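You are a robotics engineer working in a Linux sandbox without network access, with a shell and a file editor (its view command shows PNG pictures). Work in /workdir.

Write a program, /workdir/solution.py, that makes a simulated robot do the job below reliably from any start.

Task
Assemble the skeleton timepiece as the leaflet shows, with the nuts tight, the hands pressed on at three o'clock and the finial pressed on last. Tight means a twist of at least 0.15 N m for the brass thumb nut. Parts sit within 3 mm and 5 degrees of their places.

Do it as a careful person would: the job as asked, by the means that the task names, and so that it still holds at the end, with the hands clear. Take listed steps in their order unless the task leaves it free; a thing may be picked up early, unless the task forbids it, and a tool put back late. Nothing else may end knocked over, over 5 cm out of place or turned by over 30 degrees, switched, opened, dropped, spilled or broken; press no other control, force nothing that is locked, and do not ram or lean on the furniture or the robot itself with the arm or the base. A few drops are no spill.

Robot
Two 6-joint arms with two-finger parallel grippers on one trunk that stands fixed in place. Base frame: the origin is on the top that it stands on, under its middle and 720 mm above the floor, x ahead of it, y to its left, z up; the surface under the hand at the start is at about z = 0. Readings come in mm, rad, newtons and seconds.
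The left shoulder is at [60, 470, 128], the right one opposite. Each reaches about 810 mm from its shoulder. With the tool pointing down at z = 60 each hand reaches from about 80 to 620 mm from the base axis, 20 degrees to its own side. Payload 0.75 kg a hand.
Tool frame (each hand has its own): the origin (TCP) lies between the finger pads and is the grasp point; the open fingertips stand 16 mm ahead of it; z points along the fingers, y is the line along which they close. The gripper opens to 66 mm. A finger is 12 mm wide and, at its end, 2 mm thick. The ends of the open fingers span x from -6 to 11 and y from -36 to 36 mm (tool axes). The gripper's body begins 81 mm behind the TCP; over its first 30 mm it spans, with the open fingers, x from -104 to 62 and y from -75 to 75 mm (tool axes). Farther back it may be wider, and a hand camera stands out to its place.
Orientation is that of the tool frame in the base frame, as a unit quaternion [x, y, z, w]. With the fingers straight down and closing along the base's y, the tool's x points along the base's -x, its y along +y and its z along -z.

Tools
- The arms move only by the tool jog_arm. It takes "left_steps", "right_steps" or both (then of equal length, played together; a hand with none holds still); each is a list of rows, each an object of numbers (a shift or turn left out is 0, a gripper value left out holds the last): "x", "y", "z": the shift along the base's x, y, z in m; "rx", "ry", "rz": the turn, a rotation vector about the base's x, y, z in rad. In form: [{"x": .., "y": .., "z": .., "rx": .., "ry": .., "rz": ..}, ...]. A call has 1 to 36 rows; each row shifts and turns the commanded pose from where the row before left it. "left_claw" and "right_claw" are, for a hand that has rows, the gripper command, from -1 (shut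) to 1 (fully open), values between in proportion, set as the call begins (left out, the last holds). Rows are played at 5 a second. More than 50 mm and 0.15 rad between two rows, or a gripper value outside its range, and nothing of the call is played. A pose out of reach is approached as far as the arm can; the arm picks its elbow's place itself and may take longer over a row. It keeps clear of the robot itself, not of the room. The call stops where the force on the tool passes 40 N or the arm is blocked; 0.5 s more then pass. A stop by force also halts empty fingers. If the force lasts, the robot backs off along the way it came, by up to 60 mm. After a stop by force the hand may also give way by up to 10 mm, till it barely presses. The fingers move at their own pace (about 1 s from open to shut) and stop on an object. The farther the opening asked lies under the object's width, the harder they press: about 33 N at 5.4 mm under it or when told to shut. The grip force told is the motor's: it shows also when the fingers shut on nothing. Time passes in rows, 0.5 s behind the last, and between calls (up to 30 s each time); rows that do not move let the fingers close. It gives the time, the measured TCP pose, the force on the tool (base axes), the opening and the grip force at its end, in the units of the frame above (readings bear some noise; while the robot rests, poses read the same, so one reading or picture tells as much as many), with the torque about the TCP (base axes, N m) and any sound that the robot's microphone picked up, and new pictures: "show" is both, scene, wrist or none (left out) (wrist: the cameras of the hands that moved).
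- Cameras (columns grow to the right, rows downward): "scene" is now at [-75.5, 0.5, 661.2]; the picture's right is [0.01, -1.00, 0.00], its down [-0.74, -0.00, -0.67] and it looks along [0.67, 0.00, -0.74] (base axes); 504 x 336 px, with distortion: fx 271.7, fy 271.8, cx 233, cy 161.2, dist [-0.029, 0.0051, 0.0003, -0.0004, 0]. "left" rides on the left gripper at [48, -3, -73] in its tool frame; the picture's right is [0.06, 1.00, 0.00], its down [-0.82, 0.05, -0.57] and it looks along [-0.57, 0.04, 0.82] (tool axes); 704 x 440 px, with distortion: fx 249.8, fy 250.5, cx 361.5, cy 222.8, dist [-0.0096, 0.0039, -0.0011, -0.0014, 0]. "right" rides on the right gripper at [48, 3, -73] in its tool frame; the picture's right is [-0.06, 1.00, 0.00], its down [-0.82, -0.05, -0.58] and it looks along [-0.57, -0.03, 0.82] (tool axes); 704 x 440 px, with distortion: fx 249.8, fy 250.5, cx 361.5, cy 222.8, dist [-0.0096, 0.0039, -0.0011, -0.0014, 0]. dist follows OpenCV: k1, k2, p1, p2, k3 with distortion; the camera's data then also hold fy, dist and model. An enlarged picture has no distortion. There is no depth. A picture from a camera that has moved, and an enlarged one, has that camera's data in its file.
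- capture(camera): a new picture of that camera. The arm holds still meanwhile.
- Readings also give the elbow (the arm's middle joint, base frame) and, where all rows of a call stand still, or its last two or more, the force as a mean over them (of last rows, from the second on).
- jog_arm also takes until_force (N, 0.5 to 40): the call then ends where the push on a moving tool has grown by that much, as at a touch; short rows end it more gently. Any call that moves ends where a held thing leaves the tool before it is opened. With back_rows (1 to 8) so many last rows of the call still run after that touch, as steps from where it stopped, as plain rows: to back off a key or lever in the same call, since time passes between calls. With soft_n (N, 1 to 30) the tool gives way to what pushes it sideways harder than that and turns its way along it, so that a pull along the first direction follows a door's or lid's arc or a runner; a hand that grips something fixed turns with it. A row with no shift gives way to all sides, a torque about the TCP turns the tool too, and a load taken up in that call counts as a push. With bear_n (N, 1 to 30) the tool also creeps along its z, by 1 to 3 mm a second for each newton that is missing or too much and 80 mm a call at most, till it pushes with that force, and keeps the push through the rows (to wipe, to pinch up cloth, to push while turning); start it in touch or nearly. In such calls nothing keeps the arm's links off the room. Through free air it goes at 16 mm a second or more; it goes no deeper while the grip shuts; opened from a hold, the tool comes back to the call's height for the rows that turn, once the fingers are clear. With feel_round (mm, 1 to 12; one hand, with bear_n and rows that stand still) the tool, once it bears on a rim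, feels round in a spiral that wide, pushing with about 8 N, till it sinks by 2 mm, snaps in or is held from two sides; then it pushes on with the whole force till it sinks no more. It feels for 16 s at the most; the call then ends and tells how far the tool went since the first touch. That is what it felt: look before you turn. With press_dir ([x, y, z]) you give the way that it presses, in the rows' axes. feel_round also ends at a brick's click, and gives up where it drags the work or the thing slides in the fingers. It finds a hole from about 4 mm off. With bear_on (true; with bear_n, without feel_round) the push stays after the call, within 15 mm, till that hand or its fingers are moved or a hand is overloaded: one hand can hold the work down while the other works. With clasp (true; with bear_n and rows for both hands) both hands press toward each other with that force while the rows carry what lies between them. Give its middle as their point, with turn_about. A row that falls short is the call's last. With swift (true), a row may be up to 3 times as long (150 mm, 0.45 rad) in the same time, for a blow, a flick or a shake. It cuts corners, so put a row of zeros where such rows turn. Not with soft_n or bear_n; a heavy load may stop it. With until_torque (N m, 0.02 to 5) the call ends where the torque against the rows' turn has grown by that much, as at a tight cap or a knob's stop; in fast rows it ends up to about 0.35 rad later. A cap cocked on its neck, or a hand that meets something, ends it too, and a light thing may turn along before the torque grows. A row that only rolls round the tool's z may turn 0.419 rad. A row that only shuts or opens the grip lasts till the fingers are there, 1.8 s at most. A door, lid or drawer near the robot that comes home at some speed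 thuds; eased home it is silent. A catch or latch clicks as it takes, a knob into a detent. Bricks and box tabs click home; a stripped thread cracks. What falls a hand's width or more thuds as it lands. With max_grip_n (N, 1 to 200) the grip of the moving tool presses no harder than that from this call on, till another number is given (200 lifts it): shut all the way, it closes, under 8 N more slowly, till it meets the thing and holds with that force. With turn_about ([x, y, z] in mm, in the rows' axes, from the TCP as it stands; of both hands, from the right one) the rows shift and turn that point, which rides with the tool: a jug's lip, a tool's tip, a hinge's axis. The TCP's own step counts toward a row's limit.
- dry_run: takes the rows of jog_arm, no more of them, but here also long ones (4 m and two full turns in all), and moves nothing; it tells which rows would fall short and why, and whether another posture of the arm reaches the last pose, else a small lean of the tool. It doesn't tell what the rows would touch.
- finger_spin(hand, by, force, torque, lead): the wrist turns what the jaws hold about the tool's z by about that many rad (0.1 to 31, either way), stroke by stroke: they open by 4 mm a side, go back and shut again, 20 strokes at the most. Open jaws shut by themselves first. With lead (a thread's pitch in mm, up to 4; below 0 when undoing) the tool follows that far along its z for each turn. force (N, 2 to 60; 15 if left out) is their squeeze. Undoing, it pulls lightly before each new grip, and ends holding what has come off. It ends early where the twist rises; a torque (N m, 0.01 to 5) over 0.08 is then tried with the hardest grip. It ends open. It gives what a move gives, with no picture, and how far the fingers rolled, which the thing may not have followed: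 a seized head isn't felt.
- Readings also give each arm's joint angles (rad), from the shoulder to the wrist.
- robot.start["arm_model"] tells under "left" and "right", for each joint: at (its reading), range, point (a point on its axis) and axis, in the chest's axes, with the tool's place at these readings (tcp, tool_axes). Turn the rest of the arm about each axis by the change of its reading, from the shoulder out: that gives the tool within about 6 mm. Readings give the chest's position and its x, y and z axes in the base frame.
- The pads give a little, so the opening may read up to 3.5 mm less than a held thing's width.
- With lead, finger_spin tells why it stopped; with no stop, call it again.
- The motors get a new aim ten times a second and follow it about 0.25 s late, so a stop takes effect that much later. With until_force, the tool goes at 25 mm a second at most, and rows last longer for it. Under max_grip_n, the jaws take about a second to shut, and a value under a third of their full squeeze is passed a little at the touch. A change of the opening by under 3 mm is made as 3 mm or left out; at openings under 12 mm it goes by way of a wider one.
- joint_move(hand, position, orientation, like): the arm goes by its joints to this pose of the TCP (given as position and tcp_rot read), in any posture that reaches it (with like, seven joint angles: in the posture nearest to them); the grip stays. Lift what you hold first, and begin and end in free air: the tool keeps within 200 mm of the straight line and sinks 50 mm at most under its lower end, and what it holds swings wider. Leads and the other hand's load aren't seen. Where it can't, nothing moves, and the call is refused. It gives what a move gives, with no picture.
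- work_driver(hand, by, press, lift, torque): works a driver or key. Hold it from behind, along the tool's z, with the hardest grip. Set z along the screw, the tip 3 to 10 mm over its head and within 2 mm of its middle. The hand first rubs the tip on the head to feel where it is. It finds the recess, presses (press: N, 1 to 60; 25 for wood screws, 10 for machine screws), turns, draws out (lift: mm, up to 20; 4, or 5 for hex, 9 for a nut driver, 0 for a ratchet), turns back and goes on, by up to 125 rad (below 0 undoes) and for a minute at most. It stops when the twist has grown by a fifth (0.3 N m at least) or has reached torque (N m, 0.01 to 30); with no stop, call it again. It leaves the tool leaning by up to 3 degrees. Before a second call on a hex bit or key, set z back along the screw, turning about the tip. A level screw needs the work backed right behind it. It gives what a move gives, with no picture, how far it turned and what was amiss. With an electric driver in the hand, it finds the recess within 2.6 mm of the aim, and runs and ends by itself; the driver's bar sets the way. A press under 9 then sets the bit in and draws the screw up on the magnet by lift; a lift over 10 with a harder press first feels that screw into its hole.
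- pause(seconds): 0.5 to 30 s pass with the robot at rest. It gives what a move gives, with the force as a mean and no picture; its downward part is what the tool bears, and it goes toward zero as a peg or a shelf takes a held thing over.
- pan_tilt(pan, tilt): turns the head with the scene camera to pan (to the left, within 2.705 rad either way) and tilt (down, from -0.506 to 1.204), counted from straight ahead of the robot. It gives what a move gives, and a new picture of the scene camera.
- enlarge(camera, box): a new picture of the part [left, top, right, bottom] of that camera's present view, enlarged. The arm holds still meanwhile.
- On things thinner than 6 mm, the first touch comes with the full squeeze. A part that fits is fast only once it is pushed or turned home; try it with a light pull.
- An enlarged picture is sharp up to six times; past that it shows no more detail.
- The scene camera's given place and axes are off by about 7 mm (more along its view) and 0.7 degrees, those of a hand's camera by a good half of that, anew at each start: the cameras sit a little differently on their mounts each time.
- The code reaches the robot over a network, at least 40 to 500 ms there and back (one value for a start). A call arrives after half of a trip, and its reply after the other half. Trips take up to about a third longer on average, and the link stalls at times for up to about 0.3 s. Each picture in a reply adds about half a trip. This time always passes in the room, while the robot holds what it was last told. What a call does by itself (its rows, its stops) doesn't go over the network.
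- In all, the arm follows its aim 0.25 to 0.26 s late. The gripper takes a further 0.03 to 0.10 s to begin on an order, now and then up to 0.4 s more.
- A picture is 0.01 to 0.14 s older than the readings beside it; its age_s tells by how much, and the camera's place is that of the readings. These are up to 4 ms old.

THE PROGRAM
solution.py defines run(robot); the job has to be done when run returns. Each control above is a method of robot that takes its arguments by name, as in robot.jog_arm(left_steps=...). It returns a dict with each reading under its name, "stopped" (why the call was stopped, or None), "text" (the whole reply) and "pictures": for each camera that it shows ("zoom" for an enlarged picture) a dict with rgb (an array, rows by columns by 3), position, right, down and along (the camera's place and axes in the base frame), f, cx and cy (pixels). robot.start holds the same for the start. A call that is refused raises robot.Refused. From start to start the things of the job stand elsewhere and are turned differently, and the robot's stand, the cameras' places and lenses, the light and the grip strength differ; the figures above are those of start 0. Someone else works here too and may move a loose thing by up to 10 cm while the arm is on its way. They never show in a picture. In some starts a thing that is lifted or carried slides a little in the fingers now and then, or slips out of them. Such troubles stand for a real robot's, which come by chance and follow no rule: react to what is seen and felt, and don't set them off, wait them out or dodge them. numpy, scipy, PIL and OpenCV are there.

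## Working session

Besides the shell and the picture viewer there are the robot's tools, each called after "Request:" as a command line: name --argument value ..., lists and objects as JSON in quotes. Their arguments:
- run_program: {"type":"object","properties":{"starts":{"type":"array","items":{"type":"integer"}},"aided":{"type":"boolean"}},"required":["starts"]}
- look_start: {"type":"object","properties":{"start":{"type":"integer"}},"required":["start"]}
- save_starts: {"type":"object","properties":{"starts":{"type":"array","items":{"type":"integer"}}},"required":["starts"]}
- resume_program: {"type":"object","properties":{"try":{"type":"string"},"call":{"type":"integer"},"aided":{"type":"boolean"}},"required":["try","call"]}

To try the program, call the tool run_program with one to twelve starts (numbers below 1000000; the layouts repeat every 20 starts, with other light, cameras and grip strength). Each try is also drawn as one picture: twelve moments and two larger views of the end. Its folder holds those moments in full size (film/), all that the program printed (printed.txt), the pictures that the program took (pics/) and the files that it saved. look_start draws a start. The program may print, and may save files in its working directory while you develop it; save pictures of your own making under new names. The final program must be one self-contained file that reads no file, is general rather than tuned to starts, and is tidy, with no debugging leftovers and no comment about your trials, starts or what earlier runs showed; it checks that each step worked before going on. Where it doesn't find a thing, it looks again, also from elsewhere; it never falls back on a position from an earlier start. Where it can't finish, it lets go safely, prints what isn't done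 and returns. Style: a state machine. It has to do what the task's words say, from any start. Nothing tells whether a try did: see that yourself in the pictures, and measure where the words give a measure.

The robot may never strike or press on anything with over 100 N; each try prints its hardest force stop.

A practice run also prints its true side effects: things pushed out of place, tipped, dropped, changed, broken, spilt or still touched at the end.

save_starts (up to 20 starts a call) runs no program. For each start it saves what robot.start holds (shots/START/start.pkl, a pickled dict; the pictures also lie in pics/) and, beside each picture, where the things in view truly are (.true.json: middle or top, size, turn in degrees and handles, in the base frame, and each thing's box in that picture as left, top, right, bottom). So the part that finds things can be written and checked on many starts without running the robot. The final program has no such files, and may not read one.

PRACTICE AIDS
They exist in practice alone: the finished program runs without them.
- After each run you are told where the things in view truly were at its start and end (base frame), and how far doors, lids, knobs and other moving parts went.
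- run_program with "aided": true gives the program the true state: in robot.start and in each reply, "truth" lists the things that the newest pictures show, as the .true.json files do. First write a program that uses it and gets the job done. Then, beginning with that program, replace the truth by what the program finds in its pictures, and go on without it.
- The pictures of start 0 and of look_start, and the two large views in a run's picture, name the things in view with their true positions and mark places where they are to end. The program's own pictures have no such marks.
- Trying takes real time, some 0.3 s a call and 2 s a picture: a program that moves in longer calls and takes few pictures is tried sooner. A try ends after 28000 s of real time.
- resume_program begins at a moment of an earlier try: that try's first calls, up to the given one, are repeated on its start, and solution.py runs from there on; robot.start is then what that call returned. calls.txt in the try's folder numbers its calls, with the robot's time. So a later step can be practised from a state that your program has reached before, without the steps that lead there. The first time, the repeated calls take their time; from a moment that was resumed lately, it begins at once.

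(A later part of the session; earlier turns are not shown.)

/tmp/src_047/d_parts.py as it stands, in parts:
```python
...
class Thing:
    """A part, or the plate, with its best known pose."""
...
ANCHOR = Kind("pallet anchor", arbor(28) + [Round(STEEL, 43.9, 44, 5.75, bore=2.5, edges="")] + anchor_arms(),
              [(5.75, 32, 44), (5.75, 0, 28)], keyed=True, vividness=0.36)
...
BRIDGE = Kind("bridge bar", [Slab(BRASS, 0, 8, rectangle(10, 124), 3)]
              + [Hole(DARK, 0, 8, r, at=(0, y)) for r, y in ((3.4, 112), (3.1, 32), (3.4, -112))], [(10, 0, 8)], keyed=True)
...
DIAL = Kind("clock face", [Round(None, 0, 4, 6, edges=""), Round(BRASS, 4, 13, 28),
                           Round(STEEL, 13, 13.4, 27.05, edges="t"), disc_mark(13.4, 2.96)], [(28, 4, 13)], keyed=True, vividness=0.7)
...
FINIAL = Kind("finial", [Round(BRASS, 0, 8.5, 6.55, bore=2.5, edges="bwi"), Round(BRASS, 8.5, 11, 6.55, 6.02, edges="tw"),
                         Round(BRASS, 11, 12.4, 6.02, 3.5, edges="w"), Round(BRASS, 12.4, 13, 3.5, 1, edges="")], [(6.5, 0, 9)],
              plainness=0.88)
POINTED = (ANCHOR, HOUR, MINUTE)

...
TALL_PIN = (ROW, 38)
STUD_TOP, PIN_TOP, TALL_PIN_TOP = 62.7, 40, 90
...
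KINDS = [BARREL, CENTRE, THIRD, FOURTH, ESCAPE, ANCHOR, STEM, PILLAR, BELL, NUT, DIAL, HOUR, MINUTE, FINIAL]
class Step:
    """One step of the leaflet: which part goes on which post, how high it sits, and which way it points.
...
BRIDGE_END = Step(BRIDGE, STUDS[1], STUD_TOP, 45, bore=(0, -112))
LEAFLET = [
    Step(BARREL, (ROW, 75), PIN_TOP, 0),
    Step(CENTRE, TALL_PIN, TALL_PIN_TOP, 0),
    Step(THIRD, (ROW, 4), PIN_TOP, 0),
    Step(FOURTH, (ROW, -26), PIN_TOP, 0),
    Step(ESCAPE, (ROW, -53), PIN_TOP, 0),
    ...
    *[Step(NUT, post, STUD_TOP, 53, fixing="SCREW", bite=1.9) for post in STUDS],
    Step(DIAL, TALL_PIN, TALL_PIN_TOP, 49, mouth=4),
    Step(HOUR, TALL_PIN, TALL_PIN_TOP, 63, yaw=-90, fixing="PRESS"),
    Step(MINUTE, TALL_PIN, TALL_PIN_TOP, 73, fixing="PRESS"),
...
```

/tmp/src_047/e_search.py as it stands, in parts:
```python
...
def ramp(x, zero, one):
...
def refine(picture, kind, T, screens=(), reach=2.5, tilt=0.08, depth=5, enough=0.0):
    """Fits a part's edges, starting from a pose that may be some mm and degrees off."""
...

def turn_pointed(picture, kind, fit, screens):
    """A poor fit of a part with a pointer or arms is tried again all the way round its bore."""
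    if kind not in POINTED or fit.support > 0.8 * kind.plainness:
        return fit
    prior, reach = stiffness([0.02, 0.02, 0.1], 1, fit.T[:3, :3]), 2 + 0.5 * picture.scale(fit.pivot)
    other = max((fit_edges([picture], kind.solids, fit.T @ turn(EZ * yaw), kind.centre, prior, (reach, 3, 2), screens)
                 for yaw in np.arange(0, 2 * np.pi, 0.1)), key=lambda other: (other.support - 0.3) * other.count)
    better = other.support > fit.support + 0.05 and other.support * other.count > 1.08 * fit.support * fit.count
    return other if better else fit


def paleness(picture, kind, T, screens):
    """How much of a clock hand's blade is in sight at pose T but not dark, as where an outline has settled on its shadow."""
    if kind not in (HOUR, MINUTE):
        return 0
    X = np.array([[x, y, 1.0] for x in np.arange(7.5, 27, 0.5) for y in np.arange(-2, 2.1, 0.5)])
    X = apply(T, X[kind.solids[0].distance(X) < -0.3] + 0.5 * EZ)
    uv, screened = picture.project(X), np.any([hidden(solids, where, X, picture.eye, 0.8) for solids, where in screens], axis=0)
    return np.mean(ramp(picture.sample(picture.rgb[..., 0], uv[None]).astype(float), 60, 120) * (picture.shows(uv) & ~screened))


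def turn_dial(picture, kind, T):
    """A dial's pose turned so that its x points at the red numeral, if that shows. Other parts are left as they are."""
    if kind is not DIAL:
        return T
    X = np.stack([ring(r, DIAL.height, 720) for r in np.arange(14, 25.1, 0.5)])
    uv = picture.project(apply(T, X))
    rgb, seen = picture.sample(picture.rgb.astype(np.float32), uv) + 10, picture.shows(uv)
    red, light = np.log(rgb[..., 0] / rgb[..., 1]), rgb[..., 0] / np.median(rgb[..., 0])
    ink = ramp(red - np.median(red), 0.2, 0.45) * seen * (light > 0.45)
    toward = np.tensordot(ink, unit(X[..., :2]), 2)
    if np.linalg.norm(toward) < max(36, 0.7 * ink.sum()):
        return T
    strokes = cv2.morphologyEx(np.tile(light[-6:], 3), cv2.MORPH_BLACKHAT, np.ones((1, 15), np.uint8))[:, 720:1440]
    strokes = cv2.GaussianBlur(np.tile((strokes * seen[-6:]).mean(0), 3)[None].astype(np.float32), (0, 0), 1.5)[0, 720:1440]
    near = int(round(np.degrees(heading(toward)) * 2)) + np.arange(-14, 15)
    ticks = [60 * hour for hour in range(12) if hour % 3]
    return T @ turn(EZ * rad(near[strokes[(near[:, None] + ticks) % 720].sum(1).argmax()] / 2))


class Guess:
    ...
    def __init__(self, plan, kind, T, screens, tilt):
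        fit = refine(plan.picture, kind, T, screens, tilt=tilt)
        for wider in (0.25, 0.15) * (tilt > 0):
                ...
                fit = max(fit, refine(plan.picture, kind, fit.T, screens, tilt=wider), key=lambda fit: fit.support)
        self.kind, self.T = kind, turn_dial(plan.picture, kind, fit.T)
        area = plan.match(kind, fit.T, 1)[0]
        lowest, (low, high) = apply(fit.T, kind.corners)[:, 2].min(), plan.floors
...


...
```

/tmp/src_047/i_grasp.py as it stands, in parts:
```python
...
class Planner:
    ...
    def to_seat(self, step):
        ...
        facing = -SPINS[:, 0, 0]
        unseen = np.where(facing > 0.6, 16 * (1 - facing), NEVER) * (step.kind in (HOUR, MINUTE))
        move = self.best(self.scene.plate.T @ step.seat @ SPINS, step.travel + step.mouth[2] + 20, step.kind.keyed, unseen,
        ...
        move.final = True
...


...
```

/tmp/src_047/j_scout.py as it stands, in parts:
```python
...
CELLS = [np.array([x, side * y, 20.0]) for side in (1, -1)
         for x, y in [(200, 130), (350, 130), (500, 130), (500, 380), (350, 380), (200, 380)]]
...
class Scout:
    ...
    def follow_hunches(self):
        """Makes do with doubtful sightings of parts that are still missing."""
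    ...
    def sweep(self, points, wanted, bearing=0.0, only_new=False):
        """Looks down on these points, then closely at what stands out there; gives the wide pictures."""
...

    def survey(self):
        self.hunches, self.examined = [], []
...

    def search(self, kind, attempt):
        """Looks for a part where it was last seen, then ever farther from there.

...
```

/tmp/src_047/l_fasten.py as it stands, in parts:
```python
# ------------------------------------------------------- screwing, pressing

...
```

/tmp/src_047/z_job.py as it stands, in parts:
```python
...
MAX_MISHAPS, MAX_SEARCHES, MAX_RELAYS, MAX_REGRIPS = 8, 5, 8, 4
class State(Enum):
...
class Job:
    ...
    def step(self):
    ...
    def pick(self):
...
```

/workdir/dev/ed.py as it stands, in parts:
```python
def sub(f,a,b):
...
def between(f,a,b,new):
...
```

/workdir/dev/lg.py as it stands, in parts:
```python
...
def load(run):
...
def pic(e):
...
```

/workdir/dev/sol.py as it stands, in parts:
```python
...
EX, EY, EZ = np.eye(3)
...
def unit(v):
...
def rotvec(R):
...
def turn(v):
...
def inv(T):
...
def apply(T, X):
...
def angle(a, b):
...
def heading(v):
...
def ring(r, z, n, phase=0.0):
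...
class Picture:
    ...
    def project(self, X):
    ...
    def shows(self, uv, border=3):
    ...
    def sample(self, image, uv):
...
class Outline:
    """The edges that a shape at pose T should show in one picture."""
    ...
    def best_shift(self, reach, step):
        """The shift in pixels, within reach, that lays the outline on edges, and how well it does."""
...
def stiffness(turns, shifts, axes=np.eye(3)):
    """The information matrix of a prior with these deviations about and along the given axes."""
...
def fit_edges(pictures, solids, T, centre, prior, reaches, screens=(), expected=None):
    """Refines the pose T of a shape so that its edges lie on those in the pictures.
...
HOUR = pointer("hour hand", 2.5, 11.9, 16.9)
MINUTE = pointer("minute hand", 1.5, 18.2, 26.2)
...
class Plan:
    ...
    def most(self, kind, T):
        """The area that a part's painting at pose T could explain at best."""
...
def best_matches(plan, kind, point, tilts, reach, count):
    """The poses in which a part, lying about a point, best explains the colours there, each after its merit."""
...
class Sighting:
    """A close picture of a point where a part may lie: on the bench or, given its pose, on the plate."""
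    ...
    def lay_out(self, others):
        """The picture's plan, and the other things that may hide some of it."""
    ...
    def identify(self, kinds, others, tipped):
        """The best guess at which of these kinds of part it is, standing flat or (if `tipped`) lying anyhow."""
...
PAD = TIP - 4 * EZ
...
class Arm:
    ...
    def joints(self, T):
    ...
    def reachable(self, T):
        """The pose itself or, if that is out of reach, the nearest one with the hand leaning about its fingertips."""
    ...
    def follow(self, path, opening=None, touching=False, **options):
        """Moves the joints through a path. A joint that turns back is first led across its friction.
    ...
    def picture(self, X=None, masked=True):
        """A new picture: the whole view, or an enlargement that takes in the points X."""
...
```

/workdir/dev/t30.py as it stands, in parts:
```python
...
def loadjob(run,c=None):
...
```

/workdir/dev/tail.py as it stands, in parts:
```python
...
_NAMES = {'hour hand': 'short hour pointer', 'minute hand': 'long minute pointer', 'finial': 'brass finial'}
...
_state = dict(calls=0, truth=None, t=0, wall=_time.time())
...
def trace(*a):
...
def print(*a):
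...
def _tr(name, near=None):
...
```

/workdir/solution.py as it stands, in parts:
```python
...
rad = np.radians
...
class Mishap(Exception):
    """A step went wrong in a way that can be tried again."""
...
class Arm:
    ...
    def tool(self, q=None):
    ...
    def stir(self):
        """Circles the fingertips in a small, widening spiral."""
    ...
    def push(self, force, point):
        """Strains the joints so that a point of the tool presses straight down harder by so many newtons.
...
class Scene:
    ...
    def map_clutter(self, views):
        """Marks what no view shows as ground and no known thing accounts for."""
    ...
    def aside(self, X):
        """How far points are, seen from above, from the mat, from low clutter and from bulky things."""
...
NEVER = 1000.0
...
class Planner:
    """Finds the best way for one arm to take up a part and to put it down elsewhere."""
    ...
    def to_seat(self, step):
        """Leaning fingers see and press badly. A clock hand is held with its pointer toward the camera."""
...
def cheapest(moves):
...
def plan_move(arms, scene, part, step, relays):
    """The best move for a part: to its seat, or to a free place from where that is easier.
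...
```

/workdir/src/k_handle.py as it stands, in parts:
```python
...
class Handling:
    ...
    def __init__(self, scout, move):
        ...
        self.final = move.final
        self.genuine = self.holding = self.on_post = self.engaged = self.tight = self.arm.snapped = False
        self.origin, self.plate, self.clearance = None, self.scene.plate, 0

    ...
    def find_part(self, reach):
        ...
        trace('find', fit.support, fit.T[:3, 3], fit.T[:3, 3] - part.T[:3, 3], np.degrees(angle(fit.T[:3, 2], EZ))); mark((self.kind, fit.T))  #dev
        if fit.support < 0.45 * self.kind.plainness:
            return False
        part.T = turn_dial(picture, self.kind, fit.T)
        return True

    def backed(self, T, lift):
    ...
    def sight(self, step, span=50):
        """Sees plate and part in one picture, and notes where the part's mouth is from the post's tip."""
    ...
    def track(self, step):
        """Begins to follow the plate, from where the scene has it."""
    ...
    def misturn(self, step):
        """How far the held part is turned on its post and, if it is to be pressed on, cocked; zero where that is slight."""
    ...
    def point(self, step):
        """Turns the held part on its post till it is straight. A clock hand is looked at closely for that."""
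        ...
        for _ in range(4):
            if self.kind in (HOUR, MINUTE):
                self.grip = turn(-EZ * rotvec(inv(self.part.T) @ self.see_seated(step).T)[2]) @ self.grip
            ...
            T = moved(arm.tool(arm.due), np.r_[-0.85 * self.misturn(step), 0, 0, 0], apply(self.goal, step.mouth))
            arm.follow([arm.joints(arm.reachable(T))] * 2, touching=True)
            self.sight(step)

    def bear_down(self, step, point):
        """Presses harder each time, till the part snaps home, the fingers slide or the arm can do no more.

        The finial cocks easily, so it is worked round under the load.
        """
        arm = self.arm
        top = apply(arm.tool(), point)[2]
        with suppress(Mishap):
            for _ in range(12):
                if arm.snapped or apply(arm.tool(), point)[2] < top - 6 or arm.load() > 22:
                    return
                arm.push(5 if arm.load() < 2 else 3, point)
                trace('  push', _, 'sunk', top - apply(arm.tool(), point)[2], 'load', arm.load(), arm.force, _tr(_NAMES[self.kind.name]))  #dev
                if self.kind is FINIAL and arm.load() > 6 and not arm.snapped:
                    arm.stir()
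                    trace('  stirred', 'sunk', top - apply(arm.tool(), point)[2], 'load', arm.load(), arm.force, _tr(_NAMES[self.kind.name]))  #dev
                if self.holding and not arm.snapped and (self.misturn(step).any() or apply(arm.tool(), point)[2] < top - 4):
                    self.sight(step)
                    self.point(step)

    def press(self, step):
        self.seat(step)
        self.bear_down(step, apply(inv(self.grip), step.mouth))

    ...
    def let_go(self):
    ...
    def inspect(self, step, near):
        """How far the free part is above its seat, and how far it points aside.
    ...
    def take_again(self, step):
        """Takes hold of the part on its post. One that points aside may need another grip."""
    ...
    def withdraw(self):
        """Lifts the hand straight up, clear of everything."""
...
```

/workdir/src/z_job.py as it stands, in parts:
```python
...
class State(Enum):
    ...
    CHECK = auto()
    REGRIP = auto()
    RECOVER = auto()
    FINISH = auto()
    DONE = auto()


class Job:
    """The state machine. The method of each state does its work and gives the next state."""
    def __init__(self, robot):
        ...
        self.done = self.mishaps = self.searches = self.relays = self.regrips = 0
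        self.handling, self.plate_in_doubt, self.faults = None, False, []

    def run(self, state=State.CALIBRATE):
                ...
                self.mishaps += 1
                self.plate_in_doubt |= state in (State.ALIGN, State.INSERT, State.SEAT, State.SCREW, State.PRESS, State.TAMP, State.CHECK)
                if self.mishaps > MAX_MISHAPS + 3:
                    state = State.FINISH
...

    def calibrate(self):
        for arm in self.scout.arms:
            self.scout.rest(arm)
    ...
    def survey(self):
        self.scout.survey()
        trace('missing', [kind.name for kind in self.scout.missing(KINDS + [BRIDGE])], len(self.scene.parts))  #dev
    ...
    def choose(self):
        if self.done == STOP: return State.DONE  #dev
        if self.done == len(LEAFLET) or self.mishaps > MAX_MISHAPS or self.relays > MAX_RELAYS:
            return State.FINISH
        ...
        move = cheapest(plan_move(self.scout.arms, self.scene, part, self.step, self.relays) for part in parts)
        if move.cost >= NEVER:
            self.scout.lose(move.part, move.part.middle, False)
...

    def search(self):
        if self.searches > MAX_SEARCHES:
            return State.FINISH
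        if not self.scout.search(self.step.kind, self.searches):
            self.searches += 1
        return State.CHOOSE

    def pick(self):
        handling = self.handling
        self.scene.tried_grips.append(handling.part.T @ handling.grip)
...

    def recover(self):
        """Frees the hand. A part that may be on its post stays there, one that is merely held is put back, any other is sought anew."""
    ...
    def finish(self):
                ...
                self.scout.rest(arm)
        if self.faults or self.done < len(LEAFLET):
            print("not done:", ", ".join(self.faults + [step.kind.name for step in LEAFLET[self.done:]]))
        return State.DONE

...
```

View /workdir/view/m.png

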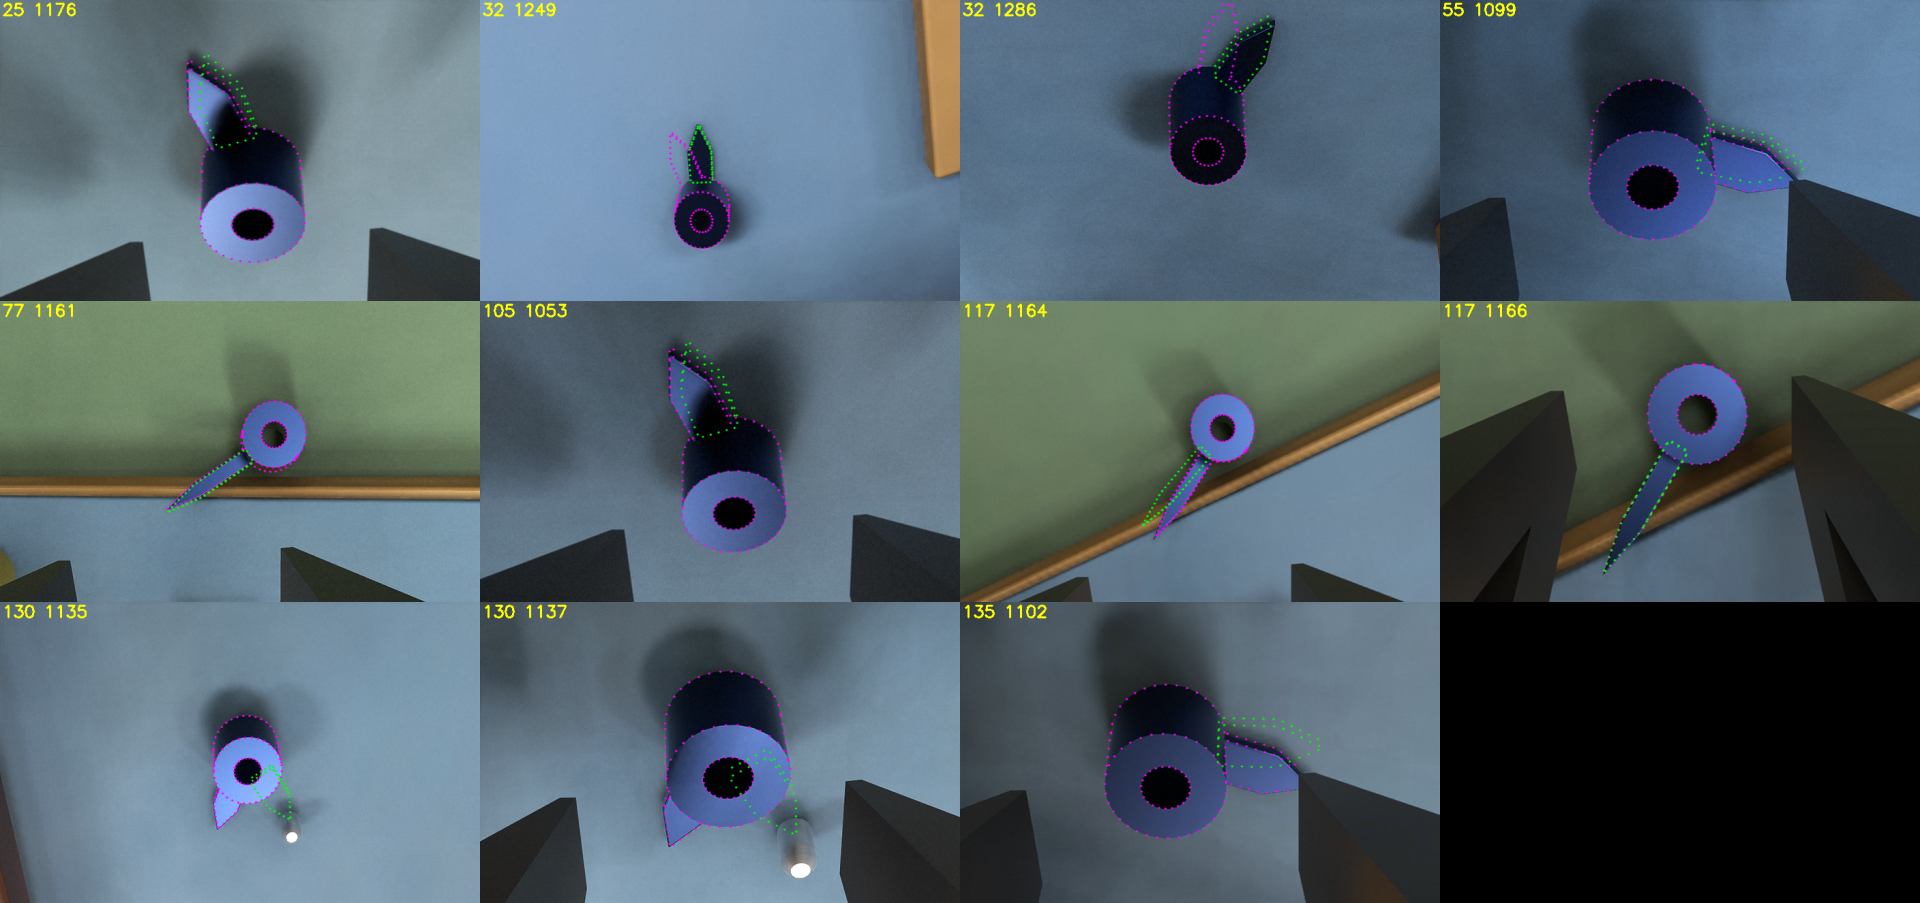

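```bash
cd /workdir/dev; cat > t53.py <<'E'
from lg import *
def fit_round(picture, kind, T, screens):
    """The best fit of a part with a pointer or arms, all the way round its bore."""
    scale = picture.scale(T[:3, 3])

    def merit(guess):
        outline = Outline(picture, kind.solids, guess, screens)
        return outline.best_shift(0, int(np.clip(round(0.35 * scale), 1, 4)))[1] * (len(outline.uv) + 10)

    guesses = sorted((T @ turn(EZ * yaw) for yaw in np.arange(0, 2 * np.pi, 0.025)), key=merit)[-12:]
    prior = stiffness([0.02, 0.02, 0.1], 1, T[:3, :3])
    return max((fit_edges([picture], kind.solids, guess, kind.centre, prior, (2 + 0.5 * scale, 3, 2, 2), screens) for guess in guesses),
               key=lambda fit: (fit.support - 0.3) * fit.count)
if __name__=='__main__':
    data=pickle.load(open('/tmp/hands.pkl','rb')); t=time.time(); D={'h':[],'m':[]}
    for run,e in data[int(sys.argv[1])::2]:
        n,T=e['marks'][0]; p=pic(e); h,m=(fit_round(p,k,T,()) for k in (HOUR,MINUTE))
        own,k=(h,HOUR) if n[0]=='h' else (m,MINUTE); d=np.degrees(angle(own.T[:3,0],T[:3,0]))
        s0=fit_edges([p],k.solids,T,k.centre,stiffness([0.02, 0.02, 0.1], 1, T[:3, :3]),(2,)).support
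        D[n[0]].append(h.support-m.support)
        if d>3 or (h.support-m.support)*(1 if n[0]=='h' else -1)<0.05: print(run,n[0],e['call'],'was %.2f h %.2f/%d m %.2f/%d turn %.0f'%(s0,h.support,h.count,m.support,m.count,d),flush=True)
    for k in D: print(k,np.percentile(D[k],[0,5,25,50,75,95,100]))
    print(time.time()-t)
E
python t53.py 0 > /tmp/a0 & python t53.py 1 > /tmp/a1; wait; cat /tmp/a0 /tmp/a1
```

```text
043_start32 h 1249 was 0.62 h 0.85/120 m 0.51/164 turn 21
043_start32 h 1286 was 0.61 h 0.82/115 m 0.68/125 turn 26
045_start44 m 1182 was 0.79 h 0.75/114 m 0.80/144 turn 0
045_start54 m 1222 was 0.80 h 0.76/119 m 0.81/143 turn 0
045_start77 m 1184 was 0.68 h 0.73/119 m 0.72/142 turn 2
047_start130 h 1112 was 0.76 h 0.78/107 m 0.89/136 turn 18
047_start130 h 1157 was 0.72 h 0.73/114 m 0.80/143 turn 0
047_start132 m 1315 was 0.76 h 0.74/115 m 0.76/144 turn 0
h [-0.11  0.1   0.22  0.26  0.29  0.32  0.35]
m [-0.22 -0.21 -0.16 -0.11 -0.08 -0.05  0.01]
75.23150300979614
042_start25 m 1218 was 0.71 h 0.67/120 m 0.70/144 turn 0
043_start22 m 1009 was 0.73 h 0.70/120 m 0.74/144 turn 0
043_start32 h 1251 was 0.63 h 0.79/120 m 0.57/140 turn 28
043_start32 h 1288 was 0.65 h 0.79/114 m 0.63/144 turn 19
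045_start72 m 1212 was 0.79 h 0.74/115 m 0.79/144 turn 0
046_start105 m 1123 was 0.75 h 0.71/115 m 0.75/144 turn 0
047_start124 m 1107 was 0.85 h 0.80/112 m 0.84/109 turn 0
047_start130 h 1114 was 0.80 h 0.81/102 m 0.87/116 turn 0
h [-0.06  0.1   0.17  0.23  0.26  0.28  0.31]
m [-0.21 -0.2  -0.15 -0.1  -0.06 -0.04 -0.04]
73.65035939216614
```

```bash
cd /workdir/dev; cat > /tmp/e1.py <<'E'
from ed import *
between('e_search.py','def turn_pointed(','def paleness(','''def fit_round(picture, kind, T, screens):
    """The best fit of a part with a pointer or arms, all the way round its bore."""
    scale, prior = picture.scale(T[:3, 3]), stiffness([0.02, 0.02, 0.1], 1, T[:3, :3])

    def merit(guess):
        outline = Outline(picture, kind.solids, guess, screens)
        return outline.best_shift(0, int(np.clip(round(0.35 * scale), 1, 4)))[1] * (len(outline.uv) + 10)

    guesses = sorted((T @ turn(EZ * yaw) for yaw in np.arange(0, 2 * np.pi, 0.025)), key=merit)[-12:]
    fits = [fit_edges([picture], kind.solids, guess, kind.centre, prior, (2 + 0.5 * scale, 3, 2, 2), screens) for guess in guesses]
    return max(fits, key=lambda fit: (fit.support - 0.3) * fit.count)


def turn_pointed(picture, kind, fit, screens):
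    """A poor fit of a part with a pointer or arms is tried again all the way round."""
    if kind not in POINTED or fit.support > 0.8 * kind.plainness:
        return fit
    other = fit_round(picture, kind, fit.T, screens)
    better = other.support > fit.support + 0.05 and other.support * other.count > 1.08 * fit.support * fit.count
    return other if better else fit


def which_hand(picture, T, screens):
    """Which of the two clock hands it is whose hub stands at pose T."""
    return max(HANDS, key=lambda kind: fit_round(picture, kind, T, screens).support)


''')
sub('e_search.py','    if kind not in (HOUR, MINUTE):','    if kind not in HANDS:')
sub('e_search.py','''        self.kind, self.T = kind, turn_dial(plan.picture, kind, fit.T)
''','''        if kind in HANDS and fit.support > 0.5:
            fit = turn_pointed(plan.picture, kind, fit, screens)
        self.kind, self.T = kind, turn_dial(plan.picture, kind, fit.T)
''')
sub('d_parts.py','POINTED = (ANCHOR, HOUR, MINUTE)','HANDS = (HOUR, MINUTE)\nPOINTED = (ANCHOR, *HANDS)')
sub('i_grasp.py','step.kind in (HOUR, MINUTE)','step.kind in HANDS')
sub('k_handle.py','''            if self.kind in (HOUR, MINUTE):''','''            if self.kind in HANDS:''')
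sub('k_handle.py','''        if fit.support < 0.45 * self.kind.plainness:
            return False
''','''        if fit.support < 0.45 * self.kind.plainness:
            return False
        if self.kind is HOUR and not self.on_post and which_hand(picture, fit.T, screens) is MINUTE:
            return False
''')
sub('k_handle.py','''            arm.follow([arm.joints(arm.reachable(T))] * 2, touching=True)
            self.sight(step)
''','''            arm.follow([arm.joints(arm.reachable(T))] * 2, touching=True)
            if arm.snapped:
                return
            self.sight(step)
''')
E
PYTHONPATH=.:$PYTHONPATH python /tmp/e1.py; python build.py; cat > t54.py <<'E'
from lg import *
def comb(picture, T):
    X = np.stack([ring(r, DIAL.height, 720) for r in np.arange(14, 25.1, 0.5)])
    uv = picture.project(apply(T, X))
    rgb, seen = picture.sample(picture.rgb.astype(np.float32), uv) + 10, picture.shows(uv)
    red, light = np.log(rgb[..., 0] / rgb[..., 1]), rgb[..., 0] / np.median(rgb[..., 0])
    ink = ramp(red - np.median(red), 0.2, 0.45) * seen * (light > 0.45)
    toward = np.tensordot(ink, unit(X[..., :2]), 2)
    plain=np.linalg.norm(toward) >= max(36, 0.7 * ink.sum())
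    strokes = cv2.morphologyEx(np.tile(light[-6:], 3), cv2.MORPH_BLACKHAT, np.ones((1, 15), np.uint8))[:, 720:1440]
    strokes = cv2.GaussianBlur(np.tile((strokes * seen[-6:]).mean(0), 3)[None].astype(np.float32), (0, 0), 1.5)[0, 720:1440]
    ticks = [60 * hour for hour in range(12) if hour % 3]
    return plain,np.degrees(heading(toward)),strokes[(np.arange(720)[:, None] + ticks) % 720]
if __name__=='__main__':
  data=[]
  for run in sorted(glob.glob('/workdir/runs/04[567]_start*')):
    snaps=[l.split() for l in open(run+'/snaps.txt')]; run=os.path.basename(run)
    for e in load(run):
        st=[s for s in snaps if int(s[0])<e['call']]
        if not st or int(st[-1][2])<14 or e['tag'] not in('see_seated','sight'): continue
        M=dict(e.get('marks',[]))
        if 'plate' not in M: continue
        p=pic(e); done=int(st[-1][2])
        if done==14: T=M.get('clock face')
        else:
            T=M['plate']@LEAFLET[14].seat
            T=refine(p,DIAL,T,(),2,0.01,1).T; T=T@turn(-EZ*rotvec(inv(M['plate'])@T)[2])
        if T is None: continue
        data.append((run,e['call'],done,e['tag'],comb(p,T)))
  pickle.dump(data,open('/tmp/comb.pkl','wb')); print(len(data))
E
python t54.py
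```

```text
1053
```

```bash
cd /workdir/dev; cat > /tmp/c2.py <<'E'
from lg import *
data=pickle.load(open('/tmp/comb.pkl','rb'))
def old(pl,h,S):
    if not pl: return np.nan
    near=int(round(h*2))+np.arange(-14,15); return near[S[near%720].sum(1).argmax()]/2
def new(pl,h,S,w=50):
    near=(int(round(h*2)) if pl else 0)+np.arange(-w,w+1); return near[S[near%720].sum(1).argmax()]/2
def own(pl,h,S,w=40):
    near=np.arange(-w,w+1); return near[S[near%720].sum(1).argmax()]/2
for done in (14,15,16,17):
  for tag in ('sight','see_seated'):
    D=[d for d in data if d[2]==done and d[3]==tag]
    for f in (old,new,own):
        v=np.array([f(*d[4]) for d in D]); print(done,tag,f.__name__,len(v),'nan',np.isnan(v).sum(),'>2.5:',(np.abs(v)>2.5).sum(),end=' | ')
    print()
for d in data:
    v=own(*d[4]); S=d[4][2]
    if abs(v)>2.5: print(d[0][9:],d[1],d[2],d[3][:5],v,'%.2f'%S[int(v*2)].sum(),end='; ')
print(np.percentile([d[4][2][int(own(*d[4])*2)].sum() for d in data],[1,5,25,50,75]))
E
PYTHONPATH=.:$PYTHONPATH python /tmp/c2.py
```

```text
14 sight old 227 nan 0 >2.5: 0 | 14 sight new 227 nan 0 >2.5: 0 | 14 sight own 227 nan 0 >2.5: 0 | 
14 see_seated old 23 nan 0 >2.5: 0 | 14 see_seated new 23 nan 0 >2.5: 0 | 14 see_seated own 23 nan 0 >2.5: 0 | 
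15 sight old 220 nan 15 >2.5: 15 | 15 sight new 220 nan 0 >2.5: 0 | 15 sight own 220 nan 0 >2.5: 0 | 
15 see_seated old 77 nan 12 >2.5: 11 | 15 see_seated new 77 nan 0 >2.5: 0 | 15 see_seated own 77 nan 0 >2.5: 0 | 
16 sight old 186 nan 0 >2.5: 1 | 16 sight new 186 nan 0 >2.5: 0 | 16 sight own 186 nan 0 >2.5: 0 | 
16 see_seated old 59 nan 0 >2.5: 0 | 16 see_seated new 59 nan 0 >2.5: 0 | 16 see_seated own 59 nan 0 >2.5: 0 | 
17 sight old 238 nan 2 >2.5: 9 | 17 sight new 238 nan 0 >2.5: 2 | 17 sight own 238 nan 0 >2.5: 0 | 
17 see_seated old 23 nan 1 >2.5: 6 | 17 see_seated new 23 nan 0 >2.5: 3 | 17 see_seated own 23 nan 0 >2.5: 2 | 
124 1241 17 see_s -3.5 1.04; 133 1296 17 see_s 4.0 0.88; [1.55 2.17 2.88 3.46 3.92]
```

```bash
cd /workdir/dev; cat >> /tmp/c2.py <<'E'
print('w90',[(d[0][9:],d[1],round(d[4][1]),new(*d[4],w=90)) for d in data if abs(new(*d[4],w=90))>2.5])
from t54 import comb
out=[]
for run in sorted(glob.glob('/workdir/runs/04[567]_start*')):
    for e in load(os.path.basename(run)):
        for n,T in e.get('marks',[]):
            if n=='clock face' and e['tag'] in('find_part','look_at_held'):
                c=comb(pic(e),T); o,n_=old(*c),new(*c,w=90); out.append(0)
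                if not abs(o-n_)<1: print(run[-8:],e['call'],e['tag'],o,n_)
print(len(out))
E
PYTHONPATH=.:$PYTHONPATH python /tmp/c2.py | tail -n +10
```

```text
w90 [('44', 1283, 23, np.float64(62.5)), ('58', 1280, -1, np.float64(-30.0)), ('73', 1303, -2, np.float64(-31.0)), ('77', 1200, -1, np.float64(30.0)), ('121', 1085, 3, np.float64(-31.0)), ('121', 1104, 0, np.float64(-29.5)), ('121', 1105, 0, np.float64(-29.5)), ('124', 1241, 6, np.float64(-33.5)), ('133', 1296, 37, np.float64(4.0))]
_start55 1064 find_part nan 0.0
_start55 1073 look_at_held nan 0.5
_start73 1211 find_part nan 0.0
start111 1007 look_at_held -2.0 -32.0
start111 1009 look_at_held -1.5 -31.5
start130 1072 find_part -2.5 1.0
start130 1074 find_part nan 4.0
start133 1084 find_part nan 0.0
start135 1064 find_part nan 0.0
start135 1072 look_at_held nan -0.5
117
```

```bash
cd /workdir/dev; cat > /tmp/e2.py <<'E'
from ed import *
sub('e_search.py','''def turn_dial(picture, kind, T):
    """A dial's pose turned so that its x points at the red numeral, if that shows. Other parts are left as they are."""
''','''def turn_dial(picture, kind, T, nearly_right=False):
    """A dial's pose turned so that its x points at the red numeral, if that shows. Other parts are left as they are.

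    Where the pose is known to be nearly right, the hour marks alone are enough.
    """
''')
sub('e_search.py','''    if np.linalg.norm(toward) < max(36, 0.7 * ink.sum()):''','''    if np.linalg.norm(toward) < max(36, 0.7 * ink.sum()) and not nearly_right:''')
sub('e_search.py','''    near = int(round(np.degrees(heading(toward)) * 2)) + np.arange(-14, 15)''',
'''    near = np.arange(-40, 41) if nearly_right else int(round(np.degrees(heading(toward)) * 2)) + np.arange(-14, 15)''')
s=open('/workdir/src/k_handle.py').read()
assert s.count('turn_dial(picture, self.kind, fit.T)')==3
open('/workdir/src/k_handle.py','w').write(s.replace('turn_dial(picture, self.kind, fit.T)','turn_dial(picture, self.kind, fit.T, self.covered)'))
sub('k_handle.py','self.engaged = self.tight = self.arm.snapped = False','self.engaged = self.covered = self.tight = self.arm.snapped = False')
between('k_handle.py','    def bear_down(','    def press(','''    def bear_down(self, step, point):
        """Presses harder each time, till the part snaps home, the fingers slide or the arm can do no more.

        The finial cocks easily, so it is worked round under the load. A clock hand is set straight.
        """
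        arm = self.arm
        top, give = apply(arm.tool(), point)[2], 4 if self.kind is FINIAL and self.holding else 6
        with suppress(Mishap):
            for _ in range(14):
                if not arm.snapped:
                    arm.push(5 if arm.load() < 2 else 3, point)
                sunk = top - apply(arm.tool(), point)[2]
                trace('  push', _, 'sunk', sunk, 'load', arm.load(), arm.force, _tr(_NAMES[self.kind.name]))  #dev
                if arm.snapped or sunk > give or arm.load() > 27:
                    return
                if self.kind is FINIAL and arm.load() > 6:
                    arm.stir()
                    trace('  stirred', 'sunk', top - apply(arm.tool(), point)[2], 'load', arm.load(), arm.force, _tr(_NAMES[self.kind.name]))  #dev
                elif self.holding and (sunk > 4 or self.misturn(step).any()):
                    self.sight(step)
                    self.point(step)

''')
sub('d_parts.py','''LEAFLET = [''','''FACE = Step(DIAL, TALL_PIN, TALL_PIN_TOP, 49, mouth=4)
LEAFLET = [''')
sub('d_parts.py','''    Step(DIAL, TALL_PIN, TALL_PIN_TOP, 49, mouth=4),
''','''    FACE,
''')
s=open('/workdir/src/l_fasten.py').read().rstrip('\n').replace('# ------------------------------------------------------- screwing, pressing','# --------------------------------------------------- turning mounted parts')
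s+='''


class Righting(Handling):
    """Looks at the dial under the hands, where it lies loose, and turns it back if it points aside."""

    def __init__(self, scout):
        scene = scout.scene
        dial = Thing(DIAL, scene.plate.T @ FACE.seat)
        scene.parts = [part for part in scene.parts if part.kind is not DIAL] + [dial]
        move = cheapest(Planner(arm, scene, dial, dial.T).to_seat(FACE) for arm in scout.arms)
        if move.cost >= NEVER:
            raise Mishap("found no way to the clock face")
        trace('== righting', move.arm.side, move.cost, 'pitch', round(np.degrees(move.hold.pitch)))  #dev
        super().__init__(scout, move)
        self.on_post = self.engaged = self.covered = True
        self.track(FACE)
        if not _state.get('teased'): _state['teased'] = True; self.goal = self.goal @ turn(EZ * rad(8) * self.arm.sign)  #dev

    def askew(self):
        return self.inspect(FACE, False)[1]

    def turn_back(self):
        self.take_again(FACE)
        self.point(FACE)
        self.let_go()
        self.withdraw()


'''
open('/workdir/src/l_fasten.py','w').write(s)
between('j_scout.py','    def survey(self):','    def search(','''    def survey(self, bearing):
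        """Makes out all loose parts afresh, and the clutter among them."""
        self.hunches, self.examined = [], []
        self.scene.parts = [part for part in self.scene.parts if part.mounted]
        views = self.sweep(CELLS, KINDS + [BRIDGE], bearing)
        self.follow_hunches()
        self.scene.map_clutter(views)

''')
sub('z_job.py','''    REGRIP = auto()
''','''    REGRIP = auto()
    REVIEW = auto()
    RIGHT = auto()
''')
sub('z_job.py','self.handling, self.plate_in_doubt, self.faults = None, False, []','self.handling, self.plate_in_doubt, self.reviewed, self.faults = None, False, False, []')
sub('z_job.py','''                self.plate_in_doubt |= state in (State.ALIGN, State.INSERT, State.SEAT, State.SCREW, State.PRESS, State.TAMP, State.CHECK)
''','''                self.plate_in_doubt |= state in AT_THE_PLATE
''')
sub('z_job.py','''class Job:''','''AT_THE_PLATE = {State.ALIGN, State.INSERT, State.SEAT, State.SCREW, State.PRESS, State.TAMP, State.CHECK, State.REVIEW, State.RIGHT}


class Job:''')
sub('z_job.py','''    def calibrate(self):
''','''    def loose_parts(self):
        return [part for part in self.scene.parts if part.kind is self.step.kind and not part.mounted]

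    def calibrate(self):
''')
sub('z_job.py','self.scout.survey()','self.scout.survey((0, 0.4, -0.4)[self.searches // 2])')
between('z_job.py','        if self.done == len(LEAFLET) or','        if move.cost >= NEVER','''        if self.mishaps > MAX_MISHAPS or self.relays > MAX_RELAYS:
            return State.FINISH
        if self.plate_in_doubt:
            return State.LOCATE
        if self.done == len(LEAFLET):
            return State.REVIEW
        if self.handling:
            return State.CHECK
        if not self.loose_parts():
            return State.SEARCH
        move = cheapest(plan_move(self.scout.arms, self.scene, part, self.step, self.relays) for part in self.loose_parts())
''')
between('z_job.py','    def search(self):','    def pick(','''    def search(self):
        """A part that is not to be found may have been taken for another, so now and then all are surveyed again."""
        if self.searches > MAX_SEARCHES:
            return State.FINISH
        if not self.scout.search(self.step.kind, self.searches):
            self.searches += 1
        return State.SURVEY if self.searches in (2, 4) and not self.loose_parts() else State.CHOOSE

''')
sub('z_job.py','''    def recover(self):''','''    def review(self):
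        """Pressing may have turned the dial."""
        self.handling = Righting(self.scout)
        self.reviewed = self.handling.askew() < rad(3)
        self.regrips += 1
        return State.FINISH if self.reviewed or self.regrips > MAX_REGRIPS else State.RIGHT

    def right(self):
        self.handling.turn_back()
        return State.REVIEW

    def recover(self):''')
sub('z_job.py','''        if self.faults or self.done < len(LEAFLET):
            print("not done:", ", ".join(self.faults + [step.kind.name for step in LEAFLET[self.done:]]))
''','''        left = [step.kind.name for step in LEAFLET[self.done:]] or ["the clock face may point aside"] * (not self.reviewed)
        if self.faults or left:
            print("not done:", ", ".join(self.faults + left))
''')
E
PYTHONPATH=.:$PYTHONPATH python /tmp/e2.py; sed -n 120,200p tail.py; cat build.py; python build.py dev; python build.py; python lint.py ../solution.py
```

```text
    _state['calls'] = call
    return _undump(_pk.load(gzip.open('/workdir/runs/%s/snap_%d.pkl' % (run, call))), robot)


def _snapping(name):
    f = getattr(Job, name, None)
    def g(self):
        _snap(self); _state['state'] = name
        open('snaps.txt', 'a').write('%d %s %s\n' % (_state['calls'], name, getattr(self, 'done', '')))
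        return f(self)
    if f: setattr(Job, name, g)


for _n in ('choose', 'align', 'screw', 'press'): _snapping(_n)


def _job(robot):
    """The job and state of the snapshot named in dev/resume.txt."""
    run, call = open('/workdir/dev/resume.txt').read().split()[:2]
    job = Job.__new__(Job); job.__dict__.update(getattr(Job, '_defaults', {})); job.__dict__.update(_resume(robot, run, int(call)).__dict__)
    name = [l.split()[1] for l in open('/workdir/runs/%s/snaps.txt' % run) if l.split()[0] == call][-1]
    for o, d in (job.scene, dict(tried_grips=[])), (job.scout, dict(hunches=[], examined=[], last_seen={})), (job, dict(relays=0)):
        o.__dict__ = {**d, **o.__dict__}
    if job.handling: job.handling.__dict__ = {**dict(genuine=True, origin=job.handling.part.T), **job.handling.__dict__}; job.handling.hold.kind = job.handling.kind
    for arm in job.scout.arms:
        if arm.side + '_position' in robot.start: arm.note(robot.start)
    return job, State[name.upper()]


def _main(robot):
    if '_experiment' in globals(): return _experiment(robot)
    if robot.start.get('t', 0) > 0.5:
        job, state = _job(robot); job.run(state)
    else: _run(robot)


def run(robot):
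    t0 = _state['wall'] = _time.time()
    try:
        _main(_Spy(robot))
    except TimeoutError:
        print('time limit')
    except Exception:
        [print(l) for l in _tb.format_exc().splitlines()[-7:]]
    finally:
        _flush(); _pk.dump(_CALLS, open('calls.pkl', 'wb'))
        print('calls', _state['calls'], 'robot time', _state['t'], 'wall', round(_time.time() - t0), 'cpu', round(_time.process_time()))
"""build.py            -> dev/sol.py only
build.py dev [exp.py] -> solution.py with dev tail (and an experiment)
build.py final        -> clean solution.py"""
import glob,sys
src=''.join(open(f).read() for f in sorted(glob.glob('/workdir/src/*.py')))
open('/workdir/dev/sol.py','w').write(src)
if len(sys.argv)>1:
    if sys.argv[1]=='dev': src+=open('/workdir/dev/tail.py').read()+''.join(open(f).read() for f in sys.argv[2:])
    else: src=''.join(l for l in src.splitlines(True) if not l.rstrip().endswith('#dev'))
    open('/workdir/solution.py','w').write(src)
unused local eye in edges
unused local X in edges
unused local eye in edges
unused local eye in hides
unused local margin in hides
unused local eye in edges
unused local solids in fit_edges
unused local screens in fit_edges
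unused local reaches in seek_edges
unused local X in distance
unused local depth in refine
unused local away in refine
unused local prior in fit_round
unused local screens in identify
unused local side in finger_section
unused local inner in finger_section
unused local outer in finger_section
unused local across in reachable
unused local radius in wiggle
unused local sway in wiggle
unused local T in wiggle
unused local point in push
unused local prior in find_mount
unused local toward in find_mount
unused local guesses in find_mount
unused local away in update
unused local without in things
unused local point in screens
unused local reach in screens
unused local merit in free_places
unused local known in missing
unused local only_new in sweep
unused local away in see_held
unused local post in see_seated
unused local name in _tr
unused local near in _tr
unused local tag in _snap
undefined _experiment in _main
unused globals ['Hole', 'stud']
read, never set ['_getframe', 'as_matrix', 'as_quat', 'as_rotvec', 'co_name', 'f_code', 'format_exc', 'from_euler', 'from_matrix', 'from_quat', 'getsize', 'open', 'path', 'print', 'process_time', 'read', 'time', 'write']
set, never read ['__getattr__', '_defaults', 'check', 'choose', 'finish', 'leave', 'locate', 'pick', 'recover', 'regrip', 'relay', 'review', 'right', 'screw']
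```

```bash
cd /workdir/dev; cat > /tmp/id.py <<'E'
from lg import *
for run in sorted(glob.glob('/workdir/runs/04[67]_start*'))[int(sys.argv[1])::2]:
    run=os.path.basename(run); out=[]; t=time.time()
    for e in load(run):
        if e['tag']!='close_look' or e['call']>200: continue
        p=pic(e); si=Sighting(p,e['mat'],e['X'].mean(0)); plan,scr=si.lay_out([])
        if not any(a/plan.most(k,T)/k.vividness>0.5 for k in HANDS for a,T in best_matches(plan,k,si.point,[0],25,1)): continue
        g=si.identify(KINDS,[],False)
        if g and g.kind in HANDS and g.trust>0.4: out.append('%d:%s %.2f (%.0f,%.0f,%.0f)'%(e['call'],g.kind.name[0],g.trust,*g.T[:2,3],np.degrees(heading(g.T[:3,0]))))
    print(run,' '.join(out),'%.0fs'%(time.time()-t),flush=True)
E
cat > /tmp/rp.py <<'E'
from t30 import *
for run in sorted(glob.glob('/workdir/runs/04[67]_start*')):
    last=open(run+'/snaps.txt').read().splitlines()[-1].split(); run=os.path.basename(run)
    if last[2]!='18': continue
    job=loadjob(run,int(last[0])); t=time.time(); G['_state']['teased']=True
    r=G['Righting'](job.scout); print(run,r.arm.side,round(np.degrees(r.hold.pitch)),np.round(np.degrees(heading(r.grip[:3,1]))),apply(r.hold.T,PAD),'%.1f'%G['pose_costs'](r.arm,job.scene,(r.goal@r.grip)[None],66,40,r.part)[0],'%.1fs'%(time.time()-t))
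E
(PYTHONPATH=.:$PYTHONPATH python /tmp/id.py 0 > /tmp/a0; PYTHONPATH=.:$PYTHONPATH python /tmp/rp.py > /tmp/a2 2>&1) & PYTHONPATH=.:$PYTHONPATH python /tmp/id.py 1 > /tmp/a1; wait; cat /tmp/a0 /tmp/a1 /tmp/a2
```

```text
046_start105 114:h 0.92 (331,-200,-24) 120:m 0.93 (451,-226,164) 5s
046_start108 116:h 0.96 (339,-194,44) 132:m 0.93 (448,-269,-63) 8s
046_start111 118:h 0.92 (454,-227,-39) 122:m 0.93 (488,-367,-86) 5s
046_start117 118:h 0.95 (364,-191,140) 130:m 0.41 (395,-398,30) 6s
047_start121 116:m 0.90 (372,-258,85) 118:h 0.93 (410,-190,-89) 6s
047_start130 112:h 1.00 (426,-179,159) 120:m 1.01 (461,-381,-7) 6s
047_start133 116:h 0.97 (424,-170,-152) 120:m 0.95 (479,-275,22) 7s
047_start136 114:h 0.91 (451,-200,-7) 120:m 0.88 (428,-264,-106) 5s
046_start107 124:h 0.99 (504,-182,90) 134:m 0.92 (427,-227,60) 8s
046_start109 116:m 0.90 (395,-229,-41) 118:h 0.95 (343,-154,-172) 5s
046_start112 124:h 0.96 (498,-108,172) 6s
046_start118 128:m 0.89 (408,-377,-92) 5s
047_start124 110:h 1.00 (421,-208,-133) 5s
047_start132 122:h 0.94 (500,-110,172) 7s
047_start135 120:h 0.93 (399,-116,-177) 5s
047_start138 128:m 0.93 (407,-377,-92) 5s
046_start105 left 10 23.0 [0.   0.   7.33] 0.2 1.1s
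046_start107 left 10 23.0 [0.   0.   7.33] 0.2 1.1s
046_start108 left 10 23.0 [0.   0.   7.33] 0.2 1.2s
046_start109 left 10 23.0 [0.   0.   7.33] 0.2 1.1s
046_start111 right 10 158.0 [0.   0.   7.33] 0.2 1.1s
046_start112 left -10 -22.0 [0. 0. 5.] 0.3 1.2s
046_start117 left 10 23.0 [0.   0.   7.33] 0.2 1.1s
047_start121 left 10 23.0 [0.   0.   7.33] 0.2 1.1s
047_start124 right 10 158.0 [0.   0.   7.33] 0.2 1.1s
047_start132 left -10 -22.0 [0. 0. 5.] 0.3 1.2s
047_start133 left 10 23.0 [0.   0.   7.33] 0.2 1.2s
047_start135 left -10 -22.0 [0. 0. 5.] 0.3 1.2s
047_start136 left 10 23.0 [0.   0.   7.33] 0.2 1.2s
047_start138 left 0 -22.0 [0.   0.   7.33] 0.2 1.4s
```

```bash
cd /workdir; rm -rf /tmp/src_048; cp -r src /tmp/src_048; cat dev/stop.txt; df -h /workdir | tail -1
```

```text
99 99 150
/dev/vda        252G   24G   59G  29% /
```

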